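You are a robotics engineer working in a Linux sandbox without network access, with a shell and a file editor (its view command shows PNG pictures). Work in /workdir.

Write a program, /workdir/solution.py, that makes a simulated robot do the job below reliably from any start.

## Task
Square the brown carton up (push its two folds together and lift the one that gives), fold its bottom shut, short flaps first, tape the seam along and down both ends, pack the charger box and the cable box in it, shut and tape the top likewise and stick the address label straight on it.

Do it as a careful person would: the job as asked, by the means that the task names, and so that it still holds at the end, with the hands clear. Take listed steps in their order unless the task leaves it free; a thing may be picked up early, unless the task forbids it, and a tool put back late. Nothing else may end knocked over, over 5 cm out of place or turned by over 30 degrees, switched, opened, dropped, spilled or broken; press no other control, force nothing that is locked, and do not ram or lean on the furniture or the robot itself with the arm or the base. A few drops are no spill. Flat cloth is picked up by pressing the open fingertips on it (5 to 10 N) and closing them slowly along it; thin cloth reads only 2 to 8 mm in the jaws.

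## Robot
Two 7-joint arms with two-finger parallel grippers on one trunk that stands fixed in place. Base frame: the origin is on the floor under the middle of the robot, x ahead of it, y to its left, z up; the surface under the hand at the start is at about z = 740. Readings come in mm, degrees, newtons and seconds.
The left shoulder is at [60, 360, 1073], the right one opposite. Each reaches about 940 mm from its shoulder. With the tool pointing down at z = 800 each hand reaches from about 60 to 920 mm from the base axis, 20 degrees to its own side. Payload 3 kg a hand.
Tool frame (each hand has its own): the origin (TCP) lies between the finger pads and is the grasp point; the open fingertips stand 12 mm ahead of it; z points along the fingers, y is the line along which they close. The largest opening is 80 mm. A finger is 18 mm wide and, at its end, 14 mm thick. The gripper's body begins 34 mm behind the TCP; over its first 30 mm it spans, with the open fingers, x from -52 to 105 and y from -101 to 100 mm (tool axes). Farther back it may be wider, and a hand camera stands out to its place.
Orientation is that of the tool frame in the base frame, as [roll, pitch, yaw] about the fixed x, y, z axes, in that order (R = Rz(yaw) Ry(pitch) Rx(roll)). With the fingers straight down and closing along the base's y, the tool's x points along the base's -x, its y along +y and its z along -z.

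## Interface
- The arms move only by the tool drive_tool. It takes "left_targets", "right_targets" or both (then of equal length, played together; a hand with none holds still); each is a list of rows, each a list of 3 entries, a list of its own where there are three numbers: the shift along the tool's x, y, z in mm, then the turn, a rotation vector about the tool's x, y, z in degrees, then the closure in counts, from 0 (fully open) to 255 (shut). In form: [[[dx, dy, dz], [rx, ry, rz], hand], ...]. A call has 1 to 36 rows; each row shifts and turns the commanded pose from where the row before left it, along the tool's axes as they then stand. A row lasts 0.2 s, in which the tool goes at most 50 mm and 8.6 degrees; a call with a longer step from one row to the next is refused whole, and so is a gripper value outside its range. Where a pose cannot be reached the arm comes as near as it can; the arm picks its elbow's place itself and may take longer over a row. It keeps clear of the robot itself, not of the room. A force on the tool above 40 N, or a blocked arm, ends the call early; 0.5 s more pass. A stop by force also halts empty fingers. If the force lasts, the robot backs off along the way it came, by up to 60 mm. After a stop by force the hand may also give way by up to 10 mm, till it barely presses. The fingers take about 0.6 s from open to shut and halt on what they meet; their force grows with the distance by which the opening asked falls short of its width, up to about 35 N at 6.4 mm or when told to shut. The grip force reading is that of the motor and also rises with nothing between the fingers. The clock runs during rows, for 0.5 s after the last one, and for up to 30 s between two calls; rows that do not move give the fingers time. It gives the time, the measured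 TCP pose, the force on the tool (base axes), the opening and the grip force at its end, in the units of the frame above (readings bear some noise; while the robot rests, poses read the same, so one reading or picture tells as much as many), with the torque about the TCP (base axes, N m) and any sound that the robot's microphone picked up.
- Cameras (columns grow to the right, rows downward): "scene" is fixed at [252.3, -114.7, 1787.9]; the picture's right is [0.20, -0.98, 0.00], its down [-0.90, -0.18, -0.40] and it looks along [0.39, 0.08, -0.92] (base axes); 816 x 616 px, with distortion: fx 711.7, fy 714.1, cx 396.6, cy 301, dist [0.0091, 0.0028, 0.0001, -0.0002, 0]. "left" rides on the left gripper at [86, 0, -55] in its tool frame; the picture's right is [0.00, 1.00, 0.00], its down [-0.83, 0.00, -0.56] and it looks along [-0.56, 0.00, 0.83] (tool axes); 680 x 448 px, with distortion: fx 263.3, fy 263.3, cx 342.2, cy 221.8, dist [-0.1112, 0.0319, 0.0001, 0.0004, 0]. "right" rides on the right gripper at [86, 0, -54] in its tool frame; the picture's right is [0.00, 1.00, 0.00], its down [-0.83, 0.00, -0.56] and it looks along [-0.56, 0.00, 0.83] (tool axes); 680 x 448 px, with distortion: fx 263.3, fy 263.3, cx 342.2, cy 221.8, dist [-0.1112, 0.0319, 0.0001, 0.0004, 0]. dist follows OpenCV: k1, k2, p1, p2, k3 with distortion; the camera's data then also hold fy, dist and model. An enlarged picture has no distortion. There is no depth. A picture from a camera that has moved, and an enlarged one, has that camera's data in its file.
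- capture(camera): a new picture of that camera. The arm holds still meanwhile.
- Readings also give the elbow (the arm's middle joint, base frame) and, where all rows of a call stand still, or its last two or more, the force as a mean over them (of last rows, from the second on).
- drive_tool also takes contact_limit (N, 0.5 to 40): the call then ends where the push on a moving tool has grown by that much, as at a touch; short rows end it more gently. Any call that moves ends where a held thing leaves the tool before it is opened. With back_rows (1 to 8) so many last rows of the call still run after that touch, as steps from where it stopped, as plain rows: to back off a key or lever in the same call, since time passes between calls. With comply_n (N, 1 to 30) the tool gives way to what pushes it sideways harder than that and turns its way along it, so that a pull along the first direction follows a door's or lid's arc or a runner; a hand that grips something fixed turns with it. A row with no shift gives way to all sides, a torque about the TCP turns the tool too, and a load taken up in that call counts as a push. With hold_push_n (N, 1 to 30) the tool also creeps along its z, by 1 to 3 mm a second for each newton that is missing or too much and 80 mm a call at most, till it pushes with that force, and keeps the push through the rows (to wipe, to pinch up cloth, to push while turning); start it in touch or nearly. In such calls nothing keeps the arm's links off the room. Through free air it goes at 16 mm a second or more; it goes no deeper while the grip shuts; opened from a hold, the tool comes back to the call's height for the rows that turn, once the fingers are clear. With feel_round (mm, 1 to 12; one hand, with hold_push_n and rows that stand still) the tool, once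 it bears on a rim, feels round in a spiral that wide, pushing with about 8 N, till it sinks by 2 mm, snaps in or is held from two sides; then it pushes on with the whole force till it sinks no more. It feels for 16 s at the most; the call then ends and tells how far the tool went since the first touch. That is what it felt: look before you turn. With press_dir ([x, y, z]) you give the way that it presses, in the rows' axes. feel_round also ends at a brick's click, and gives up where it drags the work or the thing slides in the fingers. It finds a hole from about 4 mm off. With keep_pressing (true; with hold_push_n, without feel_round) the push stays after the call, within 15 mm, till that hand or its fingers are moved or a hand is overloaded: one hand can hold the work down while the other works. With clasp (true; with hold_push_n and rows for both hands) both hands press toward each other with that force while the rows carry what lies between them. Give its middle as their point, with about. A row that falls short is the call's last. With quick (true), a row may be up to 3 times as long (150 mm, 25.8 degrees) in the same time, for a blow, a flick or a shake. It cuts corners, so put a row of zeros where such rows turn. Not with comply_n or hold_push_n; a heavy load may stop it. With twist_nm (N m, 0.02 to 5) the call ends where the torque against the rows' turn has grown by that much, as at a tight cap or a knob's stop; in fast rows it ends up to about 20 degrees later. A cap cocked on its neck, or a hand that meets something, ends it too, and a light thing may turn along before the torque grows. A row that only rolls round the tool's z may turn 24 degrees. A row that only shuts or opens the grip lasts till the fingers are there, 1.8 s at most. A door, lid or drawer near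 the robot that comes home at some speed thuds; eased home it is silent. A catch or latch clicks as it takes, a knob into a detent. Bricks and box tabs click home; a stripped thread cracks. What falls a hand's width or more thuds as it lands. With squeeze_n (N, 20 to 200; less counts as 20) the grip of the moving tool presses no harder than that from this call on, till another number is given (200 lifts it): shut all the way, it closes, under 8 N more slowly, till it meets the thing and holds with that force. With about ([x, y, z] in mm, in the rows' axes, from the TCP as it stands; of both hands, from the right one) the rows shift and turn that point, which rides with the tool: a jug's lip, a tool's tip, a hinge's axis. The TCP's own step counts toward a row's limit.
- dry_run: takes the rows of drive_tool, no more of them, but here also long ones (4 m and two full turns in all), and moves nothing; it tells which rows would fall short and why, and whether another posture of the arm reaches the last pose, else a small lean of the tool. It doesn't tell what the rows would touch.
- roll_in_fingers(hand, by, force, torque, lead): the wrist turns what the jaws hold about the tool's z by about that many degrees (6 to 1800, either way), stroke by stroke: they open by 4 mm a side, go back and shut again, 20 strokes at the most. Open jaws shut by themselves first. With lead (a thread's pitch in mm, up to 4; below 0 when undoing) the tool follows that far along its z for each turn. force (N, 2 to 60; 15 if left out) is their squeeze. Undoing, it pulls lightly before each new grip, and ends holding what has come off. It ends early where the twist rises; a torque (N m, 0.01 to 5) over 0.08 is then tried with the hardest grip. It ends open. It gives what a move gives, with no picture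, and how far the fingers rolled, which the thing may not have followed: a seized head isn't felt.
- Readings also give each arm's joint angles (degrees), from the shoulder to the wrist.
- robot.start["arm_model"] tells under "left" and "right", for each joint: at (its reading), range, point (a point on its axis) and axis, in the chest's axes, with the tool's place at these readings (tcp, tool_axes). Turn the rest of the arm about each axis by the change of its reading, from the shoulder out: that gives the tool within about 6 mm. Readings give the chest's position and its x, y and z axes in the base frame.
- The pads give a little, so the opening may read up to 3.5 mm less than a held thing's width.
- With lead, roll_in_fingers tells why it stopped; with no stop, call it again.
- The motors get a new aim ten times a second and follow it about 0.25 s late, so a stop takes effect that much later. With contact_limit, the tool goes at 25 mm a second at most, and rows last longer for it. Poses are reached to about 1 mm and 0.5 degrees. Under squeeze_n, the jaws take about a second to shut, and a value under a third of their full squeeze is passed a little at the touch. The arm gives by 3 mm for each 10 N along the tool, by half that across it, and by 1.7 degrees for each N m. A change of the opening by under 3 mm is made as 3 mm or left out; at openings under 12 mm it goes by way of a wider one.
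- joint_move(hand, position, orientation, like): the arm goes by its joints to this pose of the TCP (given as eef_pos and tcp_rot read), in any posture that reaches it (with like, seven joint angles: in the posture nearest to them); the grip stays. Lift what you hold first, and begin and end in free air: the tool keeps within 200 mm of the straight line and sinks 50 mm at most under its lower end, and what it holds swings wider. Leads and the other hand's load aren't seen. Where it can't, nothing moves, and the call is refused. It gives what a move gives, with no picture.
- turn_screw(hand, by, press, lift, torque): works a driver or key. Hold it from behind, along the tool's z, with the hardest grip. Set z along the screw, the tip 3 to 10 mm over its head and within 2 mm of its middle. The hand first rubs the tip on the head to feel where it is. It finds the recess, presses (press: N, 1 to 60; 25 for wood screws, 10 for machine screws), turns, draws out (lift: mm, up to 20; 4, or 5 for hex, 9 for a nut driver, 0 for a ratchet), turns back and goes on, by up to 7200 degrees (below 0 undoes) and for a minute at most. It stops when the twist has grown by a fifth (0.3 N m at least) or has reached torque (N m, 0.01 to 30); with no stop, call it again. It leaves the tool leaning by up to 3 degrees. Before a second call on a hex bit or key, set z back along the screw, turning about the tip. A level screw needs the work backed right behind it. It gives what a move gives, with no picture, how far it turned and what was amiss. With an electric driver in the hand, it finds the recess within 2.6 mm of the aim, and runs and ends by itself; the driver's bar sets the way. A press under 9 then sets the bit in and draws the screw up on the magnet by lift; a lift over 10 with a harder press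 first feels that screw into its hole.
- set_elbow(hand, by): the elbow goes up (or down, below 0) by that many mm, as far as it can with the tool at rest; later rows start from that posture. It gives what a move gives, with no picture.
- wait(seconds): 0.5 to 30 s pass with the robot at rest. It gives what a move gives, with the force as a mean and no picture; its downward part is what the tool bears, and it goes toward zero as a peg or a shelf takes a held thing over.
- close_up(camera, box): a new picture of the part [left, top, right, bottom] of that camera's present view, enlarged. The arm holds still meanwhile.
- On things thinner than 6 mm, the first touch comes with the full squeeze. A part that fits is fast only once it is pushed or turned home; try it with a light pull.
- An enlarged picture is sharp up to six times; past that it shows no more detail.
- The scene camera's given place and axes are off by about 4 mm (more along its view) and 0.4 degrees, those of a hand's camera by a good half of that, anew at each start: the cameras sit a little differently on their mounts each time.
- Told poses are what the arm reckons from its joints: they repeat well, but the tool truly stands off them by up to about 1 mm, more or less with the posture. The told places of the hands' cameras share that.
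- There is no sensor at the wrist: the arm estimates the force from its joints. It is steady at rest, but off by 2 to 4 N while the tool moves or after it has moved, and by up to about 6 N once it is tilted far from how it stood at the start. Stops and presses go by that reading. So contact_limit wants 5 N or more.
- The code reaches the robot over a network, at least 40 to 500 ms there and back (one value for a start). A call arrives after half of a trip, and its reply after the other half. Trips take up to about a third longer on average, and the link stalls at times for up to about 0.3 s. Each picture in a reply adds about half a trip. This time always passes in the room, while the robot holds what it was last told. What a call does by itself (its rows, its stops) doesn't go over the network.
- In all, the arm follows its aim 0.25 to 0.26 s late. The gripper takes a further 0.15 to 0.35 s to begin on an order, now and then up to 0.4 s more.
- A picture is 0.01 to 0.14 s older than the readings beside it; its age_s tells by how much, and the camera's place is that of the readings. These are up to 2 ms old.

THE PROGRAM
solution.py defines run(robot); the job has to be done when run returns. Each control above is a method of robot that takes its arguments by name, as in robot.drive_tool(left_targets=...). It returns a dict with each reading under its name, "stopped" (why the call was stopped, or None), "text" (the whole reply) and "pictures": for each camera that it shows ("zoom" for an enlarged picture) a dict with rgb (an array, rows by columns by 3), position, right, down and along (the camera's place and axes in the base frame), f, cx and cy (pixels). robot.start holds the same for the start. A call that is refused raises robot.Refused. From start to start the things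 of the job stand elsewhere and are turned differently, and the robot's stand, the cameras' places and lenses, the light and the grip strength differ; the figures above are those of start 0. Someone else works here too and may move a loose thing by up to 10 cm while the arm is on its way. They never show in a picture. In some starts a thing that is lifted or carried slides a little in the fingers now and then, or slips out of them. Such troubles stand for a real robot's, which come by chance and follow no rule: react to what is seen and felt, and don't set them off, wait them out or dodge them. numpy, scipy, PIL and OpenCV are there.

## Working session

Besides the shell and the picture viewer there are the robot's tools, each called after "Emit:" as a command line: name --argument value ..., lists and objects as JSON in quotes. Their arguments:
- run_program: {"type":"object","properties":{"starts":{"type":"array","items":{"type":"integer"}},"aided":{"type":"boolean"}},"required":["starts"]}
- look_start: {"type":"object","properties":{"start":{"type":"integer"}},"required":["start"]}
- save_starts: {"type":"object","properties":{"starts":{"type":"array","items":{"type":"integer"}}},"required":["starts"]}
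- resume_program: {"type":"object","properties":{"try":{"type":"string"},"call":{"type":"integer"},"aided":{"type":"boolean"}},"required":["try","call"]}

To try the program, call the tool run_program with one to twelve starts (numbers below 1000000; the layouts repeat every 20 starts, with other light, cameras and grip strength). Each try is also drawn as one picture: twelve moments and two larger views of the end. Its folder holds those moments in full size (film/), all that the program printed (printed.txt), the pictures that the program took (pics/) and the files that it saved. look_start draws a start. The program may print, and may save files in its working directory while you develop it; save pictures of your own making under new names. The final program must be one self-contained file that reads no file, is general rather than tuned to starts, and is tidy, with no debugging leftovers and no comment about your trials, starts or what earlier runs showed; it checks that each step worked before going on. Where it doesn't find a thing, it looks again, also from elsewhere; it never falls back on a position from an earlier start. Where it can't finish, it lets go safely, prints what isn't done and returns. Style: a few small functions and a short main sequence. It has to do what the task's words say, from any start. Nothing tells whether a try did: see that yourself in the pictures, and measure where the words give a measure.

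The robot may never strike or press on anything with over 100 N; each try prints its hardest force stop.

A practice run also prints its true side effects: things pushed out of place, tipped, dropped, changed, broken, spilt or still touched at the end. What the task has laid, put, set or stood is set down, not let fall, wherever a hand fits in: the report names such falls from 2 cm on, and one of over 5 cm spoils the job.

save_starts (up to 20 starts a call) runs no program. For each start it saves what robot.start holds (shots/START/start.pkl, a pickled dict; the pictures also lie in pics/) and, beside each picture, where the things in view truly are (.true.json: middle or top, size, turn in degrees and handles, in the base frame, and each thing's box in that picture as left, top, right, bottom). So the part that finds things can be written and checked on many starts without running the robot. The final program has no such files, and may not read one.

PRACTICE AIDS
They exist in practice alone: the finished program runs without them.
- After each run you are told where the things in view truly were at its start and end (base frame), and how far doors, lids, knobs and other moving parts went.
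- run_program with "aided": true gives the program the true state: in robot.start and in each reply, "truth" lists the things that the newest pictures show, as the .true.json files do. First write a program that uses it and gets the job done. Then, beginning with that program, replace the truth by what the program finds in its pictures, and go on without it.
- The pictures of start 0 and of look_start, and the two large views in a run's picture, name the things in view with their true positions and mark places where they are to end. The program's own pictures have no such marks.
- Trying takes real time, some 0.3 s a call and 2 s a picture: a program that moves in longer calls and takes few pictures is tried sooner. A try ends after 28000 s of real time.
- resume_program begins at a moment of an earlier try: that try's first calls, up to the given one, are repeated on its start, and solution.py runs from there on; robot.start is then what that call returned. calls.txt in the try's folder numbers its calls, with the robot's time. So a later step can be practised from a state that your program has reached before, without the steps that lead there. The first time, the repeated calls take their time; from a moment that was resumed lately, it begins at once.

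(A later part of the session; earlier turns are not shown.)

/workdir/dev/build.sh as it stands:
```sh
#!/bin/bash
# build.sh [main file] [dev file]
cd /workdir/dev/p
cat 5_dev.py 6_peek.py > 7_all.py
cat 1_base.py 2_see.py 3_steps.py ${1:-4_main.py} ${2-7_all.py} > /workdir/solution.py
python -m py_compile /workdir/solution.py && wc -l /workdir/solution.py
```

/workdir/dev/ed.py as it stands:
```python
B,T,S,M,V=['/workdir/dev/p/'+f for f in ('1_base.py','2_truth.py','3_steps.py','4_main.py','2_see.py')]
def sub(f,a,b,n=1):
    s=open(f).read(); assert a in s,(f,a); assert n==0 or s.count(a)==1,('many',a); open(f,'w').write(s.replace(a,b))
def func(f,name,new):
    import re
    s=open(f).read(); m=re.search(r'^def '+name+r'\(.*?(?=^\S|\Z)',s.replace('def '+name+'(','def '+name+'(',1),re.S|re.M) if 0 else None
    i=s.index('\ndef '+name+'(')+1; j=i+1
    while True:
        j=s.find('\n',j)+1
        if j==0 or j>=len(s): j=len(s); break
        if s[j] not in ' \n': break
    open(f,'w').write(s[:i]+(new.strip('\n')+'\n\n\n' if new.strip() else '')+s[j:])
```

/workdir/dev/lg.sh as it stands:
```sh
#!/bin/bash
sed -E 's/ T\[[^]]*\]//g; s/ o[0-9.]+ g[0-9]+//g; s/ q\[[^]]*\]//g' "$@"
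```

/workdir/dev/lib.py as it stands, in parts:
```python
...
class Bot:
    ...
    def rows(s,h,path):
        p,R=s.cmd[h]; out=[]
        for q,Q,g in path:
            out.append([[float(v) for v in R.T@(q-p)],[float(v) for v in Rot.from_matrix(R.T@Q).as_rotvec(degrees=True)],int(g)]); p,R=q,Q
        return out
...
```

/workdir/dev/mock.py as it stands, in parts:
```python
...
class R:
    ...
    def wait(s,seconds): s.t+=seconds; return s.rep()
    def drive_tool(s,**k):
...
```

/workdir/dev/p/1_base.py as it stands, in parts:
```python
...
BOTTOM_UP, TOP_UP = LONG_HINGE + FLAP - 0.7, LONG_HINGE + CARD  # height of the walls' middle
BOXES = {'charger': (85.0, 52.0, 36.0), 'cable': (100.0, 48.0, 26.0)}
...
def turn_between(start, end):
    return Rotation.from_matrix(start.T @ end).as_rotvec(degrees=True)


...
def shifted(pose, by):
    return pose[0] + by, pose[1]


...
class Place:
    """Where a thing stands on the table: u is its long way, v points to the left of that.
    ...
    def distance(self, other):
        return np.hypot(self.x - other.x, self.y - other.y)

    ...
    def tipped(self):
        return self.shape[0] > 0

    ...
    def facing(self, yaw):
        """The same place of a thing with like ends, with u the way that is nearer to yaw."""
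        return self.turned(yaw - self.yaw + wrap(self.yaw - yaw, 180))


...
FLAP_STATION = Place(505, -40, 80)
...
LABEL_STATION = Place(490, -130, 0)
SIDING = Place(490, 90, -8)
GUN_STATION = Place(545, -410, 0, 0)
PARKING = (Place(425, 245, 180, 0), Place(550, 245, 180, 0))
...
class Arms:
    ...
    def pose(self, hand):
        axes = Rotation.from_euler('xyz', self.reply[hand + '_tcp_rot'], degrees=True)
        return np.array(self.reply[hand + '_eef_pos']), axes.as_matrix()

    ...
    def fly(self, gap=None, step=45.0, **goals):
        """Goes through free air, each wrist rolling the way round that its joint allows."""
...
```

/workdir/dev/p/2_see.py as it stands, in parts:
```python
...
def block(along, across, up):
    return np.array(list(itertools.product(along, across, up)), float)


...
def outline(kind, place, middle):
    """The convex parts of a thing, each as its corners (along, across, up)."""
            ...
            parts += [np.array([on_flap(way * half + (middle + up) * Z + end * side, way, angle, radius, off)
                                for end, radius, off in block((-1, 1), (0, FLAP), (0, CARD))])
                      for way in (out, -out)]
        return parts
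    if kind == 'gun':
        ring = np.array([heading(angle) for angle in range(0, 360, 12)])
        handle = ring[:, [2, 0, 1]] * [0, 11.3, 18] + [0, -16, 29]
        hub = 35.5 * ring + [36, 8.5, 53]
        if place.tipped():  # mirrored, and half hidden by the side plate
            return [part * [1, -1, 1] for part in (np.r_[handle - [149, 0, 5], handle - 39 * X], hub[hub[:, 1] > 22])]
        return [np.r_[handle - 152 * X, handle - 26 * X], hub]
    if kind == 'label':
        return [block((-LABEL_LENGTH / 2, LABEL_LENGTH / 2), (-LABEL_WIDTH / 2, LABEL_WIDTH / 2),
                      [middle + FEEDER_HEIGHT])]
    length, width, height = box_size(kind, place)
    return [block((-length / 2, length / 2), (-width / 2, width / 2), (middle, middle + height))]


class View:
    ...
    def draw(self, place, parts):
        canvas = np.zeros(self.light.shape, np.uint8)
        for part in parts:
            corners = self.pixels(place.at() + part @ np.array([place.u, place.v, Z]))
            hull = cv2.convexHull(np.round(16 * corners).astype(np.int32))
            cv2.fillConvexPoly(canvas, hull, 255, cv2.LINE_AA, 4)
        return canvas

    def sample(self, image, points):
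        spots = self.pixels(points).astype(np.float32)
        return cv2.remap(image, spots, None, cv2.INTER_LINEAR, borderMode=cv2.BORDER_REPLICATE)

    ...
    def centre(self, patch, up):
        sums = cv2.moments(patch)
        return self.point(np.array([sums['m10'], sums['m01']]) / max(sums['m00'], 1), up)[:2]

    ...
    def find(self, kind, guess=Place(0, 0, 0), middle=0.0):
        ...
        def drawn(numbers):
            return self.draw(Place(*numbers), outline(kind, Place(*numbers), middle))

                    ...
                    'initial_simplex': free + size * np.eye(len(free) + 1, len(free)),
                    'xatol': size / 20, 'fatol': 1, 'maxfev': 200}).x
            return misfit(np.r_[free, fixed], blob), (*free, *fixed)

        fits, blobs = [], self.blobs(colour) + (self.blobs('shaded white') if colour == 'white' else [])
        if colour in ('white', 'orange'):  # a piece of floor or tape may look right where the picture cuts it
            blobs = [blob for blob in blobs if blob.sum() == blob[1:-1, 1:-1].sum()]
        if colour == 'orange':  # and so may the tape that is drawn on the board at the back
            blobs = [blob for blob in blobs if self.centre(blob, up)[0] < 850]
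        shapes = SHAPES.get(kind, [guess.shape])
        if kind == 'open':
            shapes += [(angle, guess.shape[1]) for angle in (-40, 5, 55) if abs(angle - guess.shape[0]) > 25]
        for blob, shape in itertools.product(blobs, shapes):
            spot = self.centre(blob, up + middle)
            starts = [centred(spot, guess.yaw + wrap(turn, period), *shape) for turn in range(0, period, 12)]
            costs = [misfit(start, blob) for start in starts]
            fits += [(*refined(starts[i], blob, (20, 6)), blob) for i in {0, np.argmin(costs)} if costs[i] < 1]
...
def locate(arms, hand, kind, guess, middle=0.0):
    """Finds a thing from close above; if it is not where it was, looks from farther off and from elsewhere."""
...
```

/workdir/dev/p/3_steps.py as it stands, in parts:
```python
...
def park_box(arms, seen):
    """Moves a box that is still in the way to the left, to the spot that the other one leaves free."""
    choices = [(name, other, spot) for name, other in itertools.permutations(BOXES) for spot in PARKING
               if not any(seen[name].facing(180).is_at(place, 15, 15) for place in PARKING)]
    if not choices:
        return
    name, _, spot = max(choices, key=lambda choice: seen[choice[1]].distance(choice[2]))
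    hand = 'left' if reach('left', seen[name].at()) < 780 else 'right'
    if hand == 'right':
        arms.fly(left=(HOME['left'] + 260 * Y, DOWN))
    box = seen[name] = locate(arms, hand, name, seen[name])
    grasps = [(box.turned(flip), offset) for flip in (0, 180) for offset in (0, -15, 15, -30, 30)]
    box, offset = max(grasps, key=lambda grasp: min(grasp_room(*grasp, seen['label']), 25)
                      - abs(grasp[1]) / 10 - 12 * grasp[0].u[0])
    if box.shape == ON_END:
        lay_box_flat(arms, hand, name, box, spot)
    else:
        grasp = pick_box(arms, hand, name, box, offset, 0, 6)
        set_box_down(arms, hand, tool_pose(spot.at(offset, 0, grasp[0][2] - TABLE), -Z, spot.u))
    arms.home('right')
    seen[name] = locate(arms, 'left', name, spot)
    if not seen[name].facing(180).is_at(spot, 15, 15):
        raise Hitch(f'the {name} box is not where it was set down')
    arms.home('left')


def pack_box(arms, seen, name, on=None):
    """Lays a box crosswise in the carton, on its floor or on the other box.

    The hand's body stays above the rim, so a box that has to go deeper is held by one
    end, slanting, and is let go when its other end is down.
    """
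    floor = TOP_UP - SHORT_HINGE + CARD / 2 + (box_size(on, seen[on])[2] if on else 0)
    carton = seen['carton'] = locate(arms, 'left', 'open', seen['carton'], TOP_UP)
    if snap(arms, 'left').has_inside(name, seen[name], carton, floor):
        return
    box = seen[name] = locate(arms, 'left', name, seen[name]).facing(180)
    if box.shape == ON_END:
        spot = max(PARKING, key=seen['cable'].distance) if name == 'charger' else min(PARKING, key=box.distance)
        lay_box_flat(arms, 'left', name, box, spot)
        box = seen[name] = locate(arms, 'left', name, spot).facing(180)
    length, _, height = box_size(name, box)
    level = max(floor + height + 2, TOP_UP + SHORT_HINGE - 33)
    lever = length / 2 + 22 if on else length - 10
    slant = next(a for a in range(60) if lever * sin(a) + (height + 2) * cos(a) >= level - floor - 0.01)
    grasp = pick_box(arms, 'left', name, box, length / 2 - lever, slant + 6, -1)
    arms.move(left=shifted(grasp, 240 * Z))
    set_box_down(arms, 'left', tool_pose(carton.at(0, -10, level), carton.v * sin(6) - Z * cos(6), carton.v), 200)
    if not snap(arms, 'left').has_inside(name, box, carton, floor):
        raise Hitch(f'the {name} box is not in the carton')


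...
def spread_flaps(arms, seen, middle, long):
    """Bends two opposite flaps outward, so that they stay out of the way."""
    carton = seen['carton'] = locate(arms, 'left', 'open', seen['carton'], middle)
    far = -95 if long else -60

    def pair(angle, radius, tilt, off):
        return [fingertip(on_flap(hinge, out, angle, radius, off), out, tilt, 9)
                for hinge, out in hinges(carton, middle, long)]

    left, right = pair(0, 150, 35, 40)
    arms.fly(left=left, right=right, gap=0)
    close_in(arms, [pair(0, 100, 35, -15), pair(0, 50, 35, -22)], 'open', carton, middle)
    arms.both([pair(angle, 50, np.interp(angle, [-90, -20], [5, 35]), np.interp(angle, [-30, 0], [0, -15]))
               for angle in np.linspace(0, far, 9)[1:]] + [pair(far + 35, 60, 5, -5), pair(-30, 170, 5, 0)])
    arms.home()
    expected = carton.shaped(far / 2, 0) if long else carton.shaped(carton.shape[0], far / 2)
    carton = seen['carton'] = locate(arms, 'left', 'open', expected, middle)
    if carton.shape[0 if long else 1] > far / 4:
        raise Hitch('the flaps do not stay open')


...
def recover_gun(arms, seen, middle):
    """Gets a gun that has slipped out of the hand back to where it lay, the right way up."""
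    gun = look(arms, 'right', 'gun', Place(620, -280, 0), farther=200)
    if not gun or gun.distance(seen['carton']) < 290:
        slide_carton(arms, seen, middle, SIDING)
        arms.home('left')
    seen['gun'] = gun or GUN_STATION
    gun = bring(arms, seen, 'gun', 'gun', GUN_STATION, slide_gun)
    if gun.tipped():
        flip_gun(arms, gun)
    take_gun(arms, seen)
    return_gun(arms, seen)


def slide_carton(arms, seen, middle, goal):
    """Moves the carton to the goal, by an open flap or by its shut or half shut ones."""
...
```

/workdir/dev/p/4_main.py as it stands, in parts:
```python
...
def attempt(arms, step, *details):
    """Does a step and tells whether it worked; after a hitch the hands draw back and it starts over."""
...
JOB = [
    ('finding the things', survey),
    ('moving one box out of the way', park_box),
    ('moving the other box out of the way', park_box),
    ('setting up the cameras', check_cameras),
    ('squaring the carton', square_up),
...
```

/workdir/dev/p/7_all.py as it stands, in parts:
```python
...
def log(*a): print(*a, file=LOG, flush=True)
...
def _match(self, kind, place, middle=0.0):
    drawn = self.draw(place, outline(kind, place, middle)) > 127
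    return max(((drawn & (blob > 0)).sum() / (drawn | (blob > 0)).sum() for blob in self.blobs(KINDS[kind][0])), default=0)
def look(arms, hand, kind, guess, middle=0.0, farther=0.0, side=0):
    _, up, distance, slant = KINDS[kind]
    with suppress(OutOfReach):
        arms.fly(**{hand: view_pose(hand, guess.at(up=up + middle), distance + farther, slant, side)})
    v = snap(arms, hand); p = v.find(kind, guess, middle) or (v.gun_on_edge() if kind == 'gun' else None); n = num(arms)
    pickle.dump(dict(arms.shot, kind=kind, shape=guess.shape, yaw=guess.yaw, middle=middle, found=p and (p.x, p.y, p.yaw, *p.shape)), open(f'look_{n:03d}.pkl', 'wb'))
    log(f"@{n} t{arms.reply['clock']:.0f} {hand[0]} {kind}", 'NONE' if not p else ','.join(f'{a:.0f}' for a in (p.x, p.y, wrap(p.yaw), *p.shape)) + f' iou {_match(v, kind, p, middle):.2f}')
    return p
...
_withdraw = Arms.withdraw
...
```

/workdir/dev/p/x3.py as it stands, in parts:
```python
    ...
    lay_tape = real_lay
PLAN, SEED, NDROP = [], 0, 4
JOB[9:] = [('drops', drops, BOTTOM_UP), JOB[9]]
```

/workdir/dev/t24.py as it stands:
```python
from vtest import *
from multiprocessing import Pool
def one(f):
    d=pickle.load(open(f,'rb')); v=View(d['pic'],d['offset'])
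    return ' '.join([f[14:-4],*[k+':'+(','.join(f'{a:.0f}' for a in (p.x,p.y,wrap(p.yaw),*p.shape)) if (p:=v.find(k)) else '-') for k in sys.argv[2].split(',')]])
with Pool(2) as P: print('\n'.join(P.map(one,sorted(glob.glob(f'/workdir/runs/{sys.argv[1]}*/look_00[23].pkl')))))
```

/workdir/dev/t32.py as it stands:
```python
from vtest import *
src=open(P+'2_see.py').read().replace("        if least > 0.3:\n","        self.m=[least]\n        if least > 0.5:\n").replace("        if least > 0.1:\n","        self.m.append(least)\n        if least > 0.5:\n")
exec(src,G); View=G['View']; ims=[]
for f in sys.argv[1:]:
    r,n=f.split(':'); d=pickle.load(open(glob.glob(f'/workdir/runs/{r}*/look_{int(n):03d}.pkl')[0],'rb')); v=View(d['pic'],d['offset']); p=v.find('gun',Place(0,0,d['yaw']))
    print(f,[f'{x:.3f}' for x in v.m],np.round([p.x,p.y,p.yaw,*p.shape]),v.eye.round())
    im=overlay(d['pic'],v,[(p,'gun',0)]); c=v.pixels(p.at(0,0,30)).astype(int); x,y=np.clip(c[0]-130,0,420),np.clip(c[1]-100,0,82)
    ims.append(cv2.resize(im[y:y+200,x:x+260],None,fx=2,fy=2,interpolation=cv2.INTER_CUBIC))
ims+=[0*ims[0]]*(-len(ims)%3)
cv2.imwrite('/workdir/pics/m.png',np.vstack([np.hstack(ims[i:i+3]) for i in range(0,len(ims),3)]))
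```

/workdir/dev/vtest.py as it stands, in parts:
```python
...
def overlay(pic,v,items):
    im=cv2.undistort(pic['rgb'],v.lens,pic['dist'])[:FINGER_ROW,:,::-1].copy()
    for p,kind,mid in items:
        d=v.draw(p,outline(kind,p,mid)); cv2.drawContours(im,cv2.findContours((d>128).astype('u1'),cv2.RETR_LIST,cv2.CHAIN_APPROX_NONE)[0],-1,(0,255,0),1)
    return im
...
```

```bash
cd /workdir/dev; cp -r p p_bak_067; python - <<'E'
from ed import *
sub(V,"""        if place.tipped():  # mirrored, and half hidden by the side plate
            return [part * [1, -1, 1] for part in (np.r_[handle - [149, 0, 5], handle - 39 * X], hub[hub[:, 1] > 22])]
""","""        if place.tipped():
            return [part * [1, -1, 1] for part in (np.r_[handle - [149, 0, 5], handle - 26 * X], hub)]
""")
sub(V,"""    def sample(self, image, points):""","""    def silhouette(self, kind, place, middle):
        drawn = self.draw(place, outline(kind, place, middle))
        if kind == 'gun' and place.tipped():  # its grey side plate then lies on top
            return cv2.subtract(drawn, self.draw(place, [block((-39, 75), (-22, 32), [55])]))
        return drawn

    def sample(self, image, points):""")
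sub(V,"drawn = self.draw(place, outline(kind, place, middle)) > 127","drawn = self.silhouette(kind, place, middle) > 127")
sub(V,"return self.draw(Place(*numbers), outline(kind, Place(*numbers), middle))","return self.silhouette(kind, Place(*numbers), middle)")
sub(V,"self.centre(blob, up)[0] < 850]","self.centre(blob, up) @ [1, -0.2] < 830]")
sub('vtest.py',"d=v.draw(p,outline(kind,p,mid))","d=v.silhouette(kind,p,mid)")
E
python t32.py 067_start225:176 067_start225:178 059_start131:369 059_start113:456 059_start113:466 059_start113:476 059_start113:454 059_start113:248 059_start113:263 059_start114:158 059_start131:355 059_start127:502;  ./lg.sh ../runs/067_start223/log.txt | grep -E '^@|HITCH|==' | head -20; python t24.py 067_start223 cable
```

```text
067_start225:176 ['0.205', '0.205'] [ 849. -448.  -65.  180.] [ 433. -276. 1319.]
067_start225:178 ['0.034', '0.034'] [ 807. -264.  112.  180.] [ 602. -202. 1097.]
059_start131:369 ['0.008', '0.008'] [ 476. -436.  -20.  180.] [ 361. -435. 1127.]
059_start113:456 ['0.010', '0.010'] [ 384. -391.  128.  180.] [ 262. -392. 1130.]
059_start113:466 ['0.005', '0.005'] [ 545. -410.   37.  180.] [ 422. -409. 1129.]
059_start113:476 ['0.009', '0.009'] [ 543. -409.   -0.  180.] [ 422. -409. 1129.]
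059_start113:454 ['0.005', '0.005'] [ 384. -391.  129.  180.] [ 431. -278. 1319.]
059_start113:248 ['0.238', '0.238'] [ 636. -319.   -9.  180.] [ 431. -278. 1319.]
059_start113:263 ['0.308', '0.308'] [ 649. -328.  -14.  180.] [ 291. -268. 1129.]
059_start114:158 ['0.287', '0.287'] [ 901. -201. -352.  180.] [ 543. -211. 1129.]
059_start131:355 ['0.204', '0.204'] [ 362. -449.  159.  180.] [ 438. -276. 1317.]
059_start127:502 ['0.239', '0.239'] [ 749. -260.   -5.  180.] [ 434. -278. 1318.]
== 0 finding the things @0
== 1 moving one box out of the way @7
@9 t16 l charger 614,23,-43,0 iou 0.97
HITCH ['park_box:656', 'set_box_down:611'] something is in the way of the box
@30 t55 l charger 612,21,-44,0 iou 0.97
HITCH ['park_box:656', 'set_box_down:611'] something is in the way of the box
@51 t94 l charger 612,20,-44,0 iou 0.97
HITCH ['park_box:656', 'set_box_down:611'] something is in the way of the box
@72 t132 l charger 609,18,-45,0 iou 0.97
HITCH ['park_box:656', 'set_box_down:611'] something is in the way of the box
@94 t171 l charger 607,16,-45,0 iou 0.97
HITCH ['park_box:656', 'set_box_down:611'] something is in the way of the box
@115 t210 l charger 605,15,-45,0 iou 0.97
HITCH ['park_box:656', 'set_box_down:611'] something is in the way of the box
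067_start223/look_002 cable:-
067_start223/look_003 cable:-
```

View /workdir/pics/m.png

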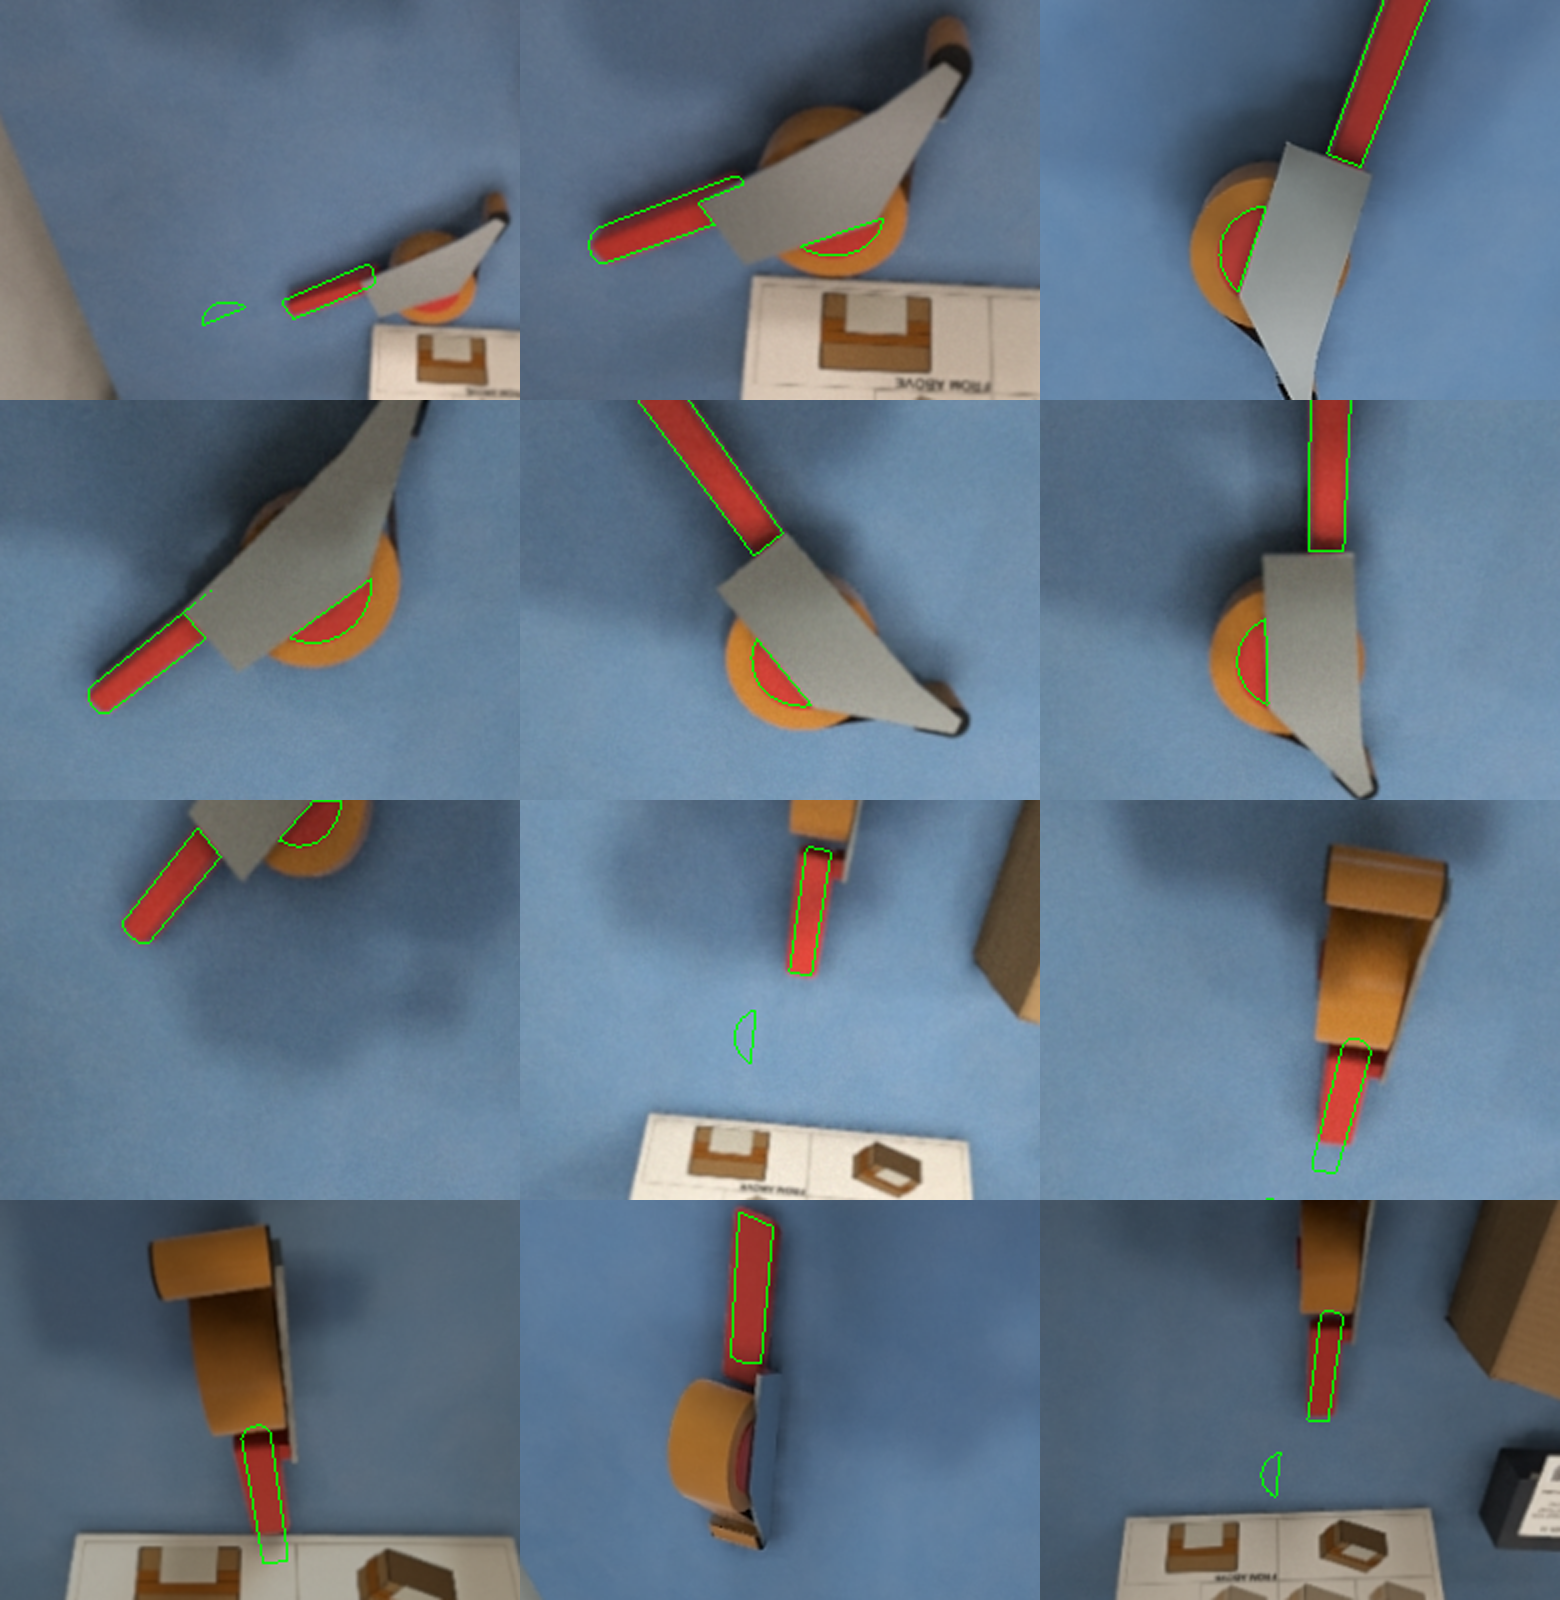

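```bash
cd /workdir/dev; python - <<'E'
from ed import *
sub(B,"SIDING = Place(490, 90, -8)\n","LEFT_SIDING, RIGHT_SIDING = Place(490, 90, -8), Place(505, -165, 80)  # clear of a fallen gun or box\n")
sub(S,"slide_carton(arms, seen, middle, SIDING)","slide_carton(arms, seen, middle, LEFT_SIDING)")
sub(S,"""    choices = [(name, other, spot)""","""    for name in BOXES:
        seen[name] = look(arms, 'left', name, Place(520, 180, 0), farther=260) or seen[name]
    choices = [(name, other, spot)""")
sub(S,"""        return
    box = seen[name] = locate(arms, 'left', name, seen[name]).facing(180)
""","""        return
    box = look(arms, 'left', name, seen[name])
    if not box or box.y - carton.y < 250:
        carton = slide_carton(arms, seen, TOP_UP, RIGHT_SIDING)
    box = seen[name] = locate(arms, 'left', name, box or seen[name]).facing(180)
""")
sub(S,"""    carton = seen['carton'] = locate(arms, 'left', 'open', seen['carton'], middle)
    first = min(carton.shape[1], 0) - 12
""","""    carton = seen['carton'] = locate(arms, 'left', 'open', seen['carton'], middle)
    if carton.distance(FLAP_STATION) > 70:
        carton = slide_carton(arms, seen, middle, FLAP_STATION)
    first = -80
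""")
E
cat > p/x6.py <<'E'


# ---- box drop practice
class Dropped(Exception): pass
real_set = set_box_down
def drop_set(arms, hand, pose, above=90.0):
    if above < 150 or not PLAN: return real_set(arms, hand, pose, above)
    y = PLAN.pop(0)
    a, b = arms.aim[hand], shifted(pose, above * Z)
    f = np.clip((a[0][1] - y) / (a[0][1] - b[0][1]), 0, 1)
    old = arms.drive
    def drive(rows, order):
        for h, poses in rows.items():
            order[h + '_targets'] = [[(a[1].T @ (b[0] - a[0])).tolist(), turn_between(a[1], b[1]).tolist(), 255 if i < f * len(poses) - 1.5 else 0] for i, (a, b) in enumerate(zip([arms.aim[h]] + poses, poses))][:int(f * len(poses)) + 2]
        arms.reply = arms.robot.drive_tool(**order)
    arms.drive = drive
    arms.fly(**{hand: b}); del arms.drive
    arms.aim[hand] = arms.pose(hand); arms.gap[hand] = 80
    arms.reply = arms.robot.wait(seconds=2); arms.robot.capture(camera='scene')
    log('DROP', y)
    raise Dropped
def drop_pack(arms, seen, *names):
    global set_box_down
    rng = np.random.default_rng(int(abs(arms.robot.start['left_eef_pos'][0]) * 10) + SEED + len(names))
    PLAN[:] = [rng.uniform(110, 190)]
    set_box_down = drop_set
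    while True:
        try: ok = attempt(arms, pack_box, seen, *names); break
        except Dropped: _withdraw(arms)
    set_box_down = real_set
    if not ok: raise SystemExit
PLAN, SEED = [], 0
JOB[14] = ('drop charger', drop_pack, 'charger'); JOB[15] = ('drop cable', drop_pack, 'cable', 'charger')
E
for s in 215 220 221 222 226 227 228 231; do grep -h '== 14' ../runs/067_start$s/log.txt; done; grep -n "def slide_carton" -A16 p/3_steps.py | head -3
```

```text
== 14 packing the charger box @251
== 14 packing the charger box @247
== 14 packing the charger box @235
== 14 packing the charger box @237
== 14 packing the charger box @255
== 14 packing the charger box @236
== 14 packing the charger box @242
== 14 packing the charger box @232
533:def slide_carton(arms, seen, middle, goal):
534-    """Moves the carton to the goal, by an open flap or by its shut or half shut ones."""
535-    for _ in range(4):
```

```bash
cd /workdir/dev; sed -e 's/^JOB\[9:\] = .*/JOB[18:18] = [("drops", drops, TOP_UP)]/' -e 's/PLAN, SEED, NDROP = \[\], 0, 4/PLAN, SEED, NDROP = [], 0, 2/' -e '/^class Dropped/d' p/x3.py > p/x7.py; ./build.sh; cat p/x6.py p/x7.py >> ../solution.py; python -m py_compile ../solution.py; sed -n 1,200p mock.py | head -70
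```

```text
1405 /workdir/solution.py
"""offline reach check: python mock.py layout..."""
import sys,re,json,glob,inspect; sys.path.insert(0,'/workdir/dev')
import numpy as np, aik, warnings; warnings.simplefilter('ignore')
np.set_printoptions(precision=0,suppress=True,linewidth=200)
src=''.join(open('/workdir/dev/p/'+f).read() for f in ('1_base.py','2_see.py','3_steps.py','4_main.py'))
G={}; exec(compile(src,'sol','exec'),G); Rot=G['Rotation']; Place=G['Place']
import os; M0=float(os.environ.get('M0',12)); F0=float(os.environ.get('F0',10))
def true_place(T,k):
    if k=='flat': t=T['brown carton']; p=np.array(t['centre'][:2])+70*G['heading'](t['yaw'])[:2]; return Place(*p,t['yaw'])
    t=T[{'gun':'red tape gun','label':'address label'}.get(k,k+' box')]; return Place(*t['centre'][:2],t['yaw']+(0 if k=='gun' else 90),*([] if k=='label' else [0]))
G['true_place']=true_place
GUN={2:(757,-575,15),3:(680,-640,-10),6:(680,-550,10),7:(700,-520,5),9:(690,-480,15),10:(600,-520,25),13:(600,-500,15),14:(700,-470,25),15:(720,-440,-12),16:(640,-530,0),18:(716,-436,-3)}
HAND=np.array([[x,y,z] for x in(-19,19) for y in(-101,-50,0,50,101) for z in(-41,-64,-87,-110)]+[[-52,y,z] for y in(-16,16) for z in(-46,-83)]+[[95,y,-49] for y in(-13,13)]+[[107,y,-68] for y in(-13,13)])
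class R:
    Refused=KeyError
    def __init__(s,n):
        s.P={'left':(np.array([500.,250,1050]),G['DOWN']),'right':(np.array([550.,-250,1020]),G['DOWN'])}; s.q={h:np.array([5,-10,7,135,3,55,10.]) for h in s.P}; s.t=0; s.log={}; s.open={'left':80,'right':80}
        T={}
        for f in glob.glob(f'/workdir/shots/{n}/pics/*.true.json'):
            for v in json.load(open(f)).values():
                if isinstance(v,list): T.update({t['name'].replace('brown carton ',''):t for t in v if isinstance(t,dict)})
        if 'red tape gun' not in T: T['red tape gun']=dict(centre=GUN[n][:2],yaw=GUN[n][2])
        if 'brown carton' not in T: t=T['inside']; T['brown carton']=dict(centre=np.array(t.get('centre',t.get('top')))-44*G['heading'](t['yaw']-90),yaw=t['yaw'])
        s.seen={'carton' if k=='flat' else k:G['true_place'](T,k) for k in ('flat','gun','label','charger','cable')}
        s.start=s.rep()
    def rep(s):
        r=dict(clock=s.t,stopped=None,text='')
        st=[f.function for f in inspect.stack(0)]
        for h,(p,M) in s.P.items():
            r[h+'_eef_pos']=p; r[h+'_tcp_rot']=Rot.from_matrix(M).as_euler('xyz',degrees=True); r[h+'_joint angles']=s.q[h]; r[h+'_force']=[0,0,0]; r[h+'_grip_force']=22; r[h+'_torque']=[0,0,0]
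            r[h+'_opening']=50 if 'pick_box' in st else 3 if 'swing' in st else 22
        return r
    def joint_move(s,hand,position,orientation,like): s.q[hand]=np.array(like,float); return s.rep()
    def wait(s,seconds): s.t+=seconds; return s.rep()
    def drive_tool(s,**k):
        st=[f for f in inspect.stack(0) if f.filename=='sol' and f.function not in('drive','move','both','fly','jaws','attempt','run','home','roll','locate','lower','hold')]
        key=(st[-1].function if st else 'run',st[0].lineno if st else 0)
        for h in s.P:
            rows=k.get(h+'_targets',[]); assert len(rows)<=36
            for i,(d,w,g) in enumerate(rows):
                assert np.linalg.norm(d)<=50 and np.linalg.norm(w)<=8.6,(key,d,w)
                p,M=s.P[h]; s.P[h]=p,M=p+M@d,M@Rot.from_rotvec(w,degrees=True).as_matrix()
                if i%2==0 or i==len(rows)-1:
                    q,m,E,W=aik.allik(h,p,M,3); ok=(abs(q[:,4])<150)&(E[:,2]>1050)&(E[:,1]*G['HANDS'][h]>100)&(abs(q[:,0])<130)&(abs(q[:,2])<130)&(abs(q[:,6]-s.q[h][6])<70)
                    if ok.any():
                        j=np.argmax(np.where(ok,np.minimum(m,30)-0.15*abs(q-s.q[h]).max(1),-1e3)); s.q[h]=q[j]; mm=m[ok].max()
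                    else: mm=-1
                    pts=p+HAND@M.T; L=s.seen['label']; d=pts-L.at(); d=np.c_[d@L.u,d@L.v,d[:,2]]; fd=min((np.abs(d-[26,0,0])-[59,60,76]).max(1).min(),(np.abs(d-[0,0,75])-[57,38,1]).max(1).min())
                    e=s.log.setdefault(key+(h,),[99,None,999,999,999])
                    if mm<e[0]: e[0],e[1]=mm,(st[0].lineno if st else 0,p,s.q[h])
                    e[2]=min(e[2],pts[:,2].min()-740); e[3]=min(e[3],fd); e[4]=min(e[4],(765+.65*(pts[:,2]-740)-pts[:,0])[pts[:,1]<100].min(initial=999))
        s.t+=0.2*max(len(v) for v in k.values() if isinstance(v,list))+0.8
        r=s.rep(); r['text']='heard: rip'; return r
def look(arms,hand,kind,guess,middle=0,farther=0,side=0):
    _,up,d,sl=G['KINDS'][kind]; arms.fly(**{hand:G['view_pose'](hand,guess.at(up=up+middle),d+farther,sl,side)})
    st=[f for f in inspect.stack(0)]; fn=[f.function for f in st]
    if kind=='flat' and getattr(arms,'dr',0): return G['FLAT_STATION']
    if kind=='flat': arms.dr=1
    if kind=='tube': return guess.shaped(90)
    if 'spread_flaps' in fn: return Place(guess.x,guess.y,guess.yaw,-45,0 if st[fn.index('spread_flaps')].frame.f_locals['long'] else -28)
    return guess
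class Vw:
    n=0
    def match(s,*a): return 1
    def has_inside(s,*a): Vw.n+=1; return Vw.n%2==0
    red=0
    def sample(s,im,p): return np.array([[0.],[1],[0]])
G['snap']=lambda a,h,close=0:Vw(); G['confirm']=lambda *a:0; G['bear_down']=lambda *a:2
G['look']=look; G['tape_gaps']=lambda *a:0; G['handle_angle']=lambda a:0
def go(n,verbose):
```

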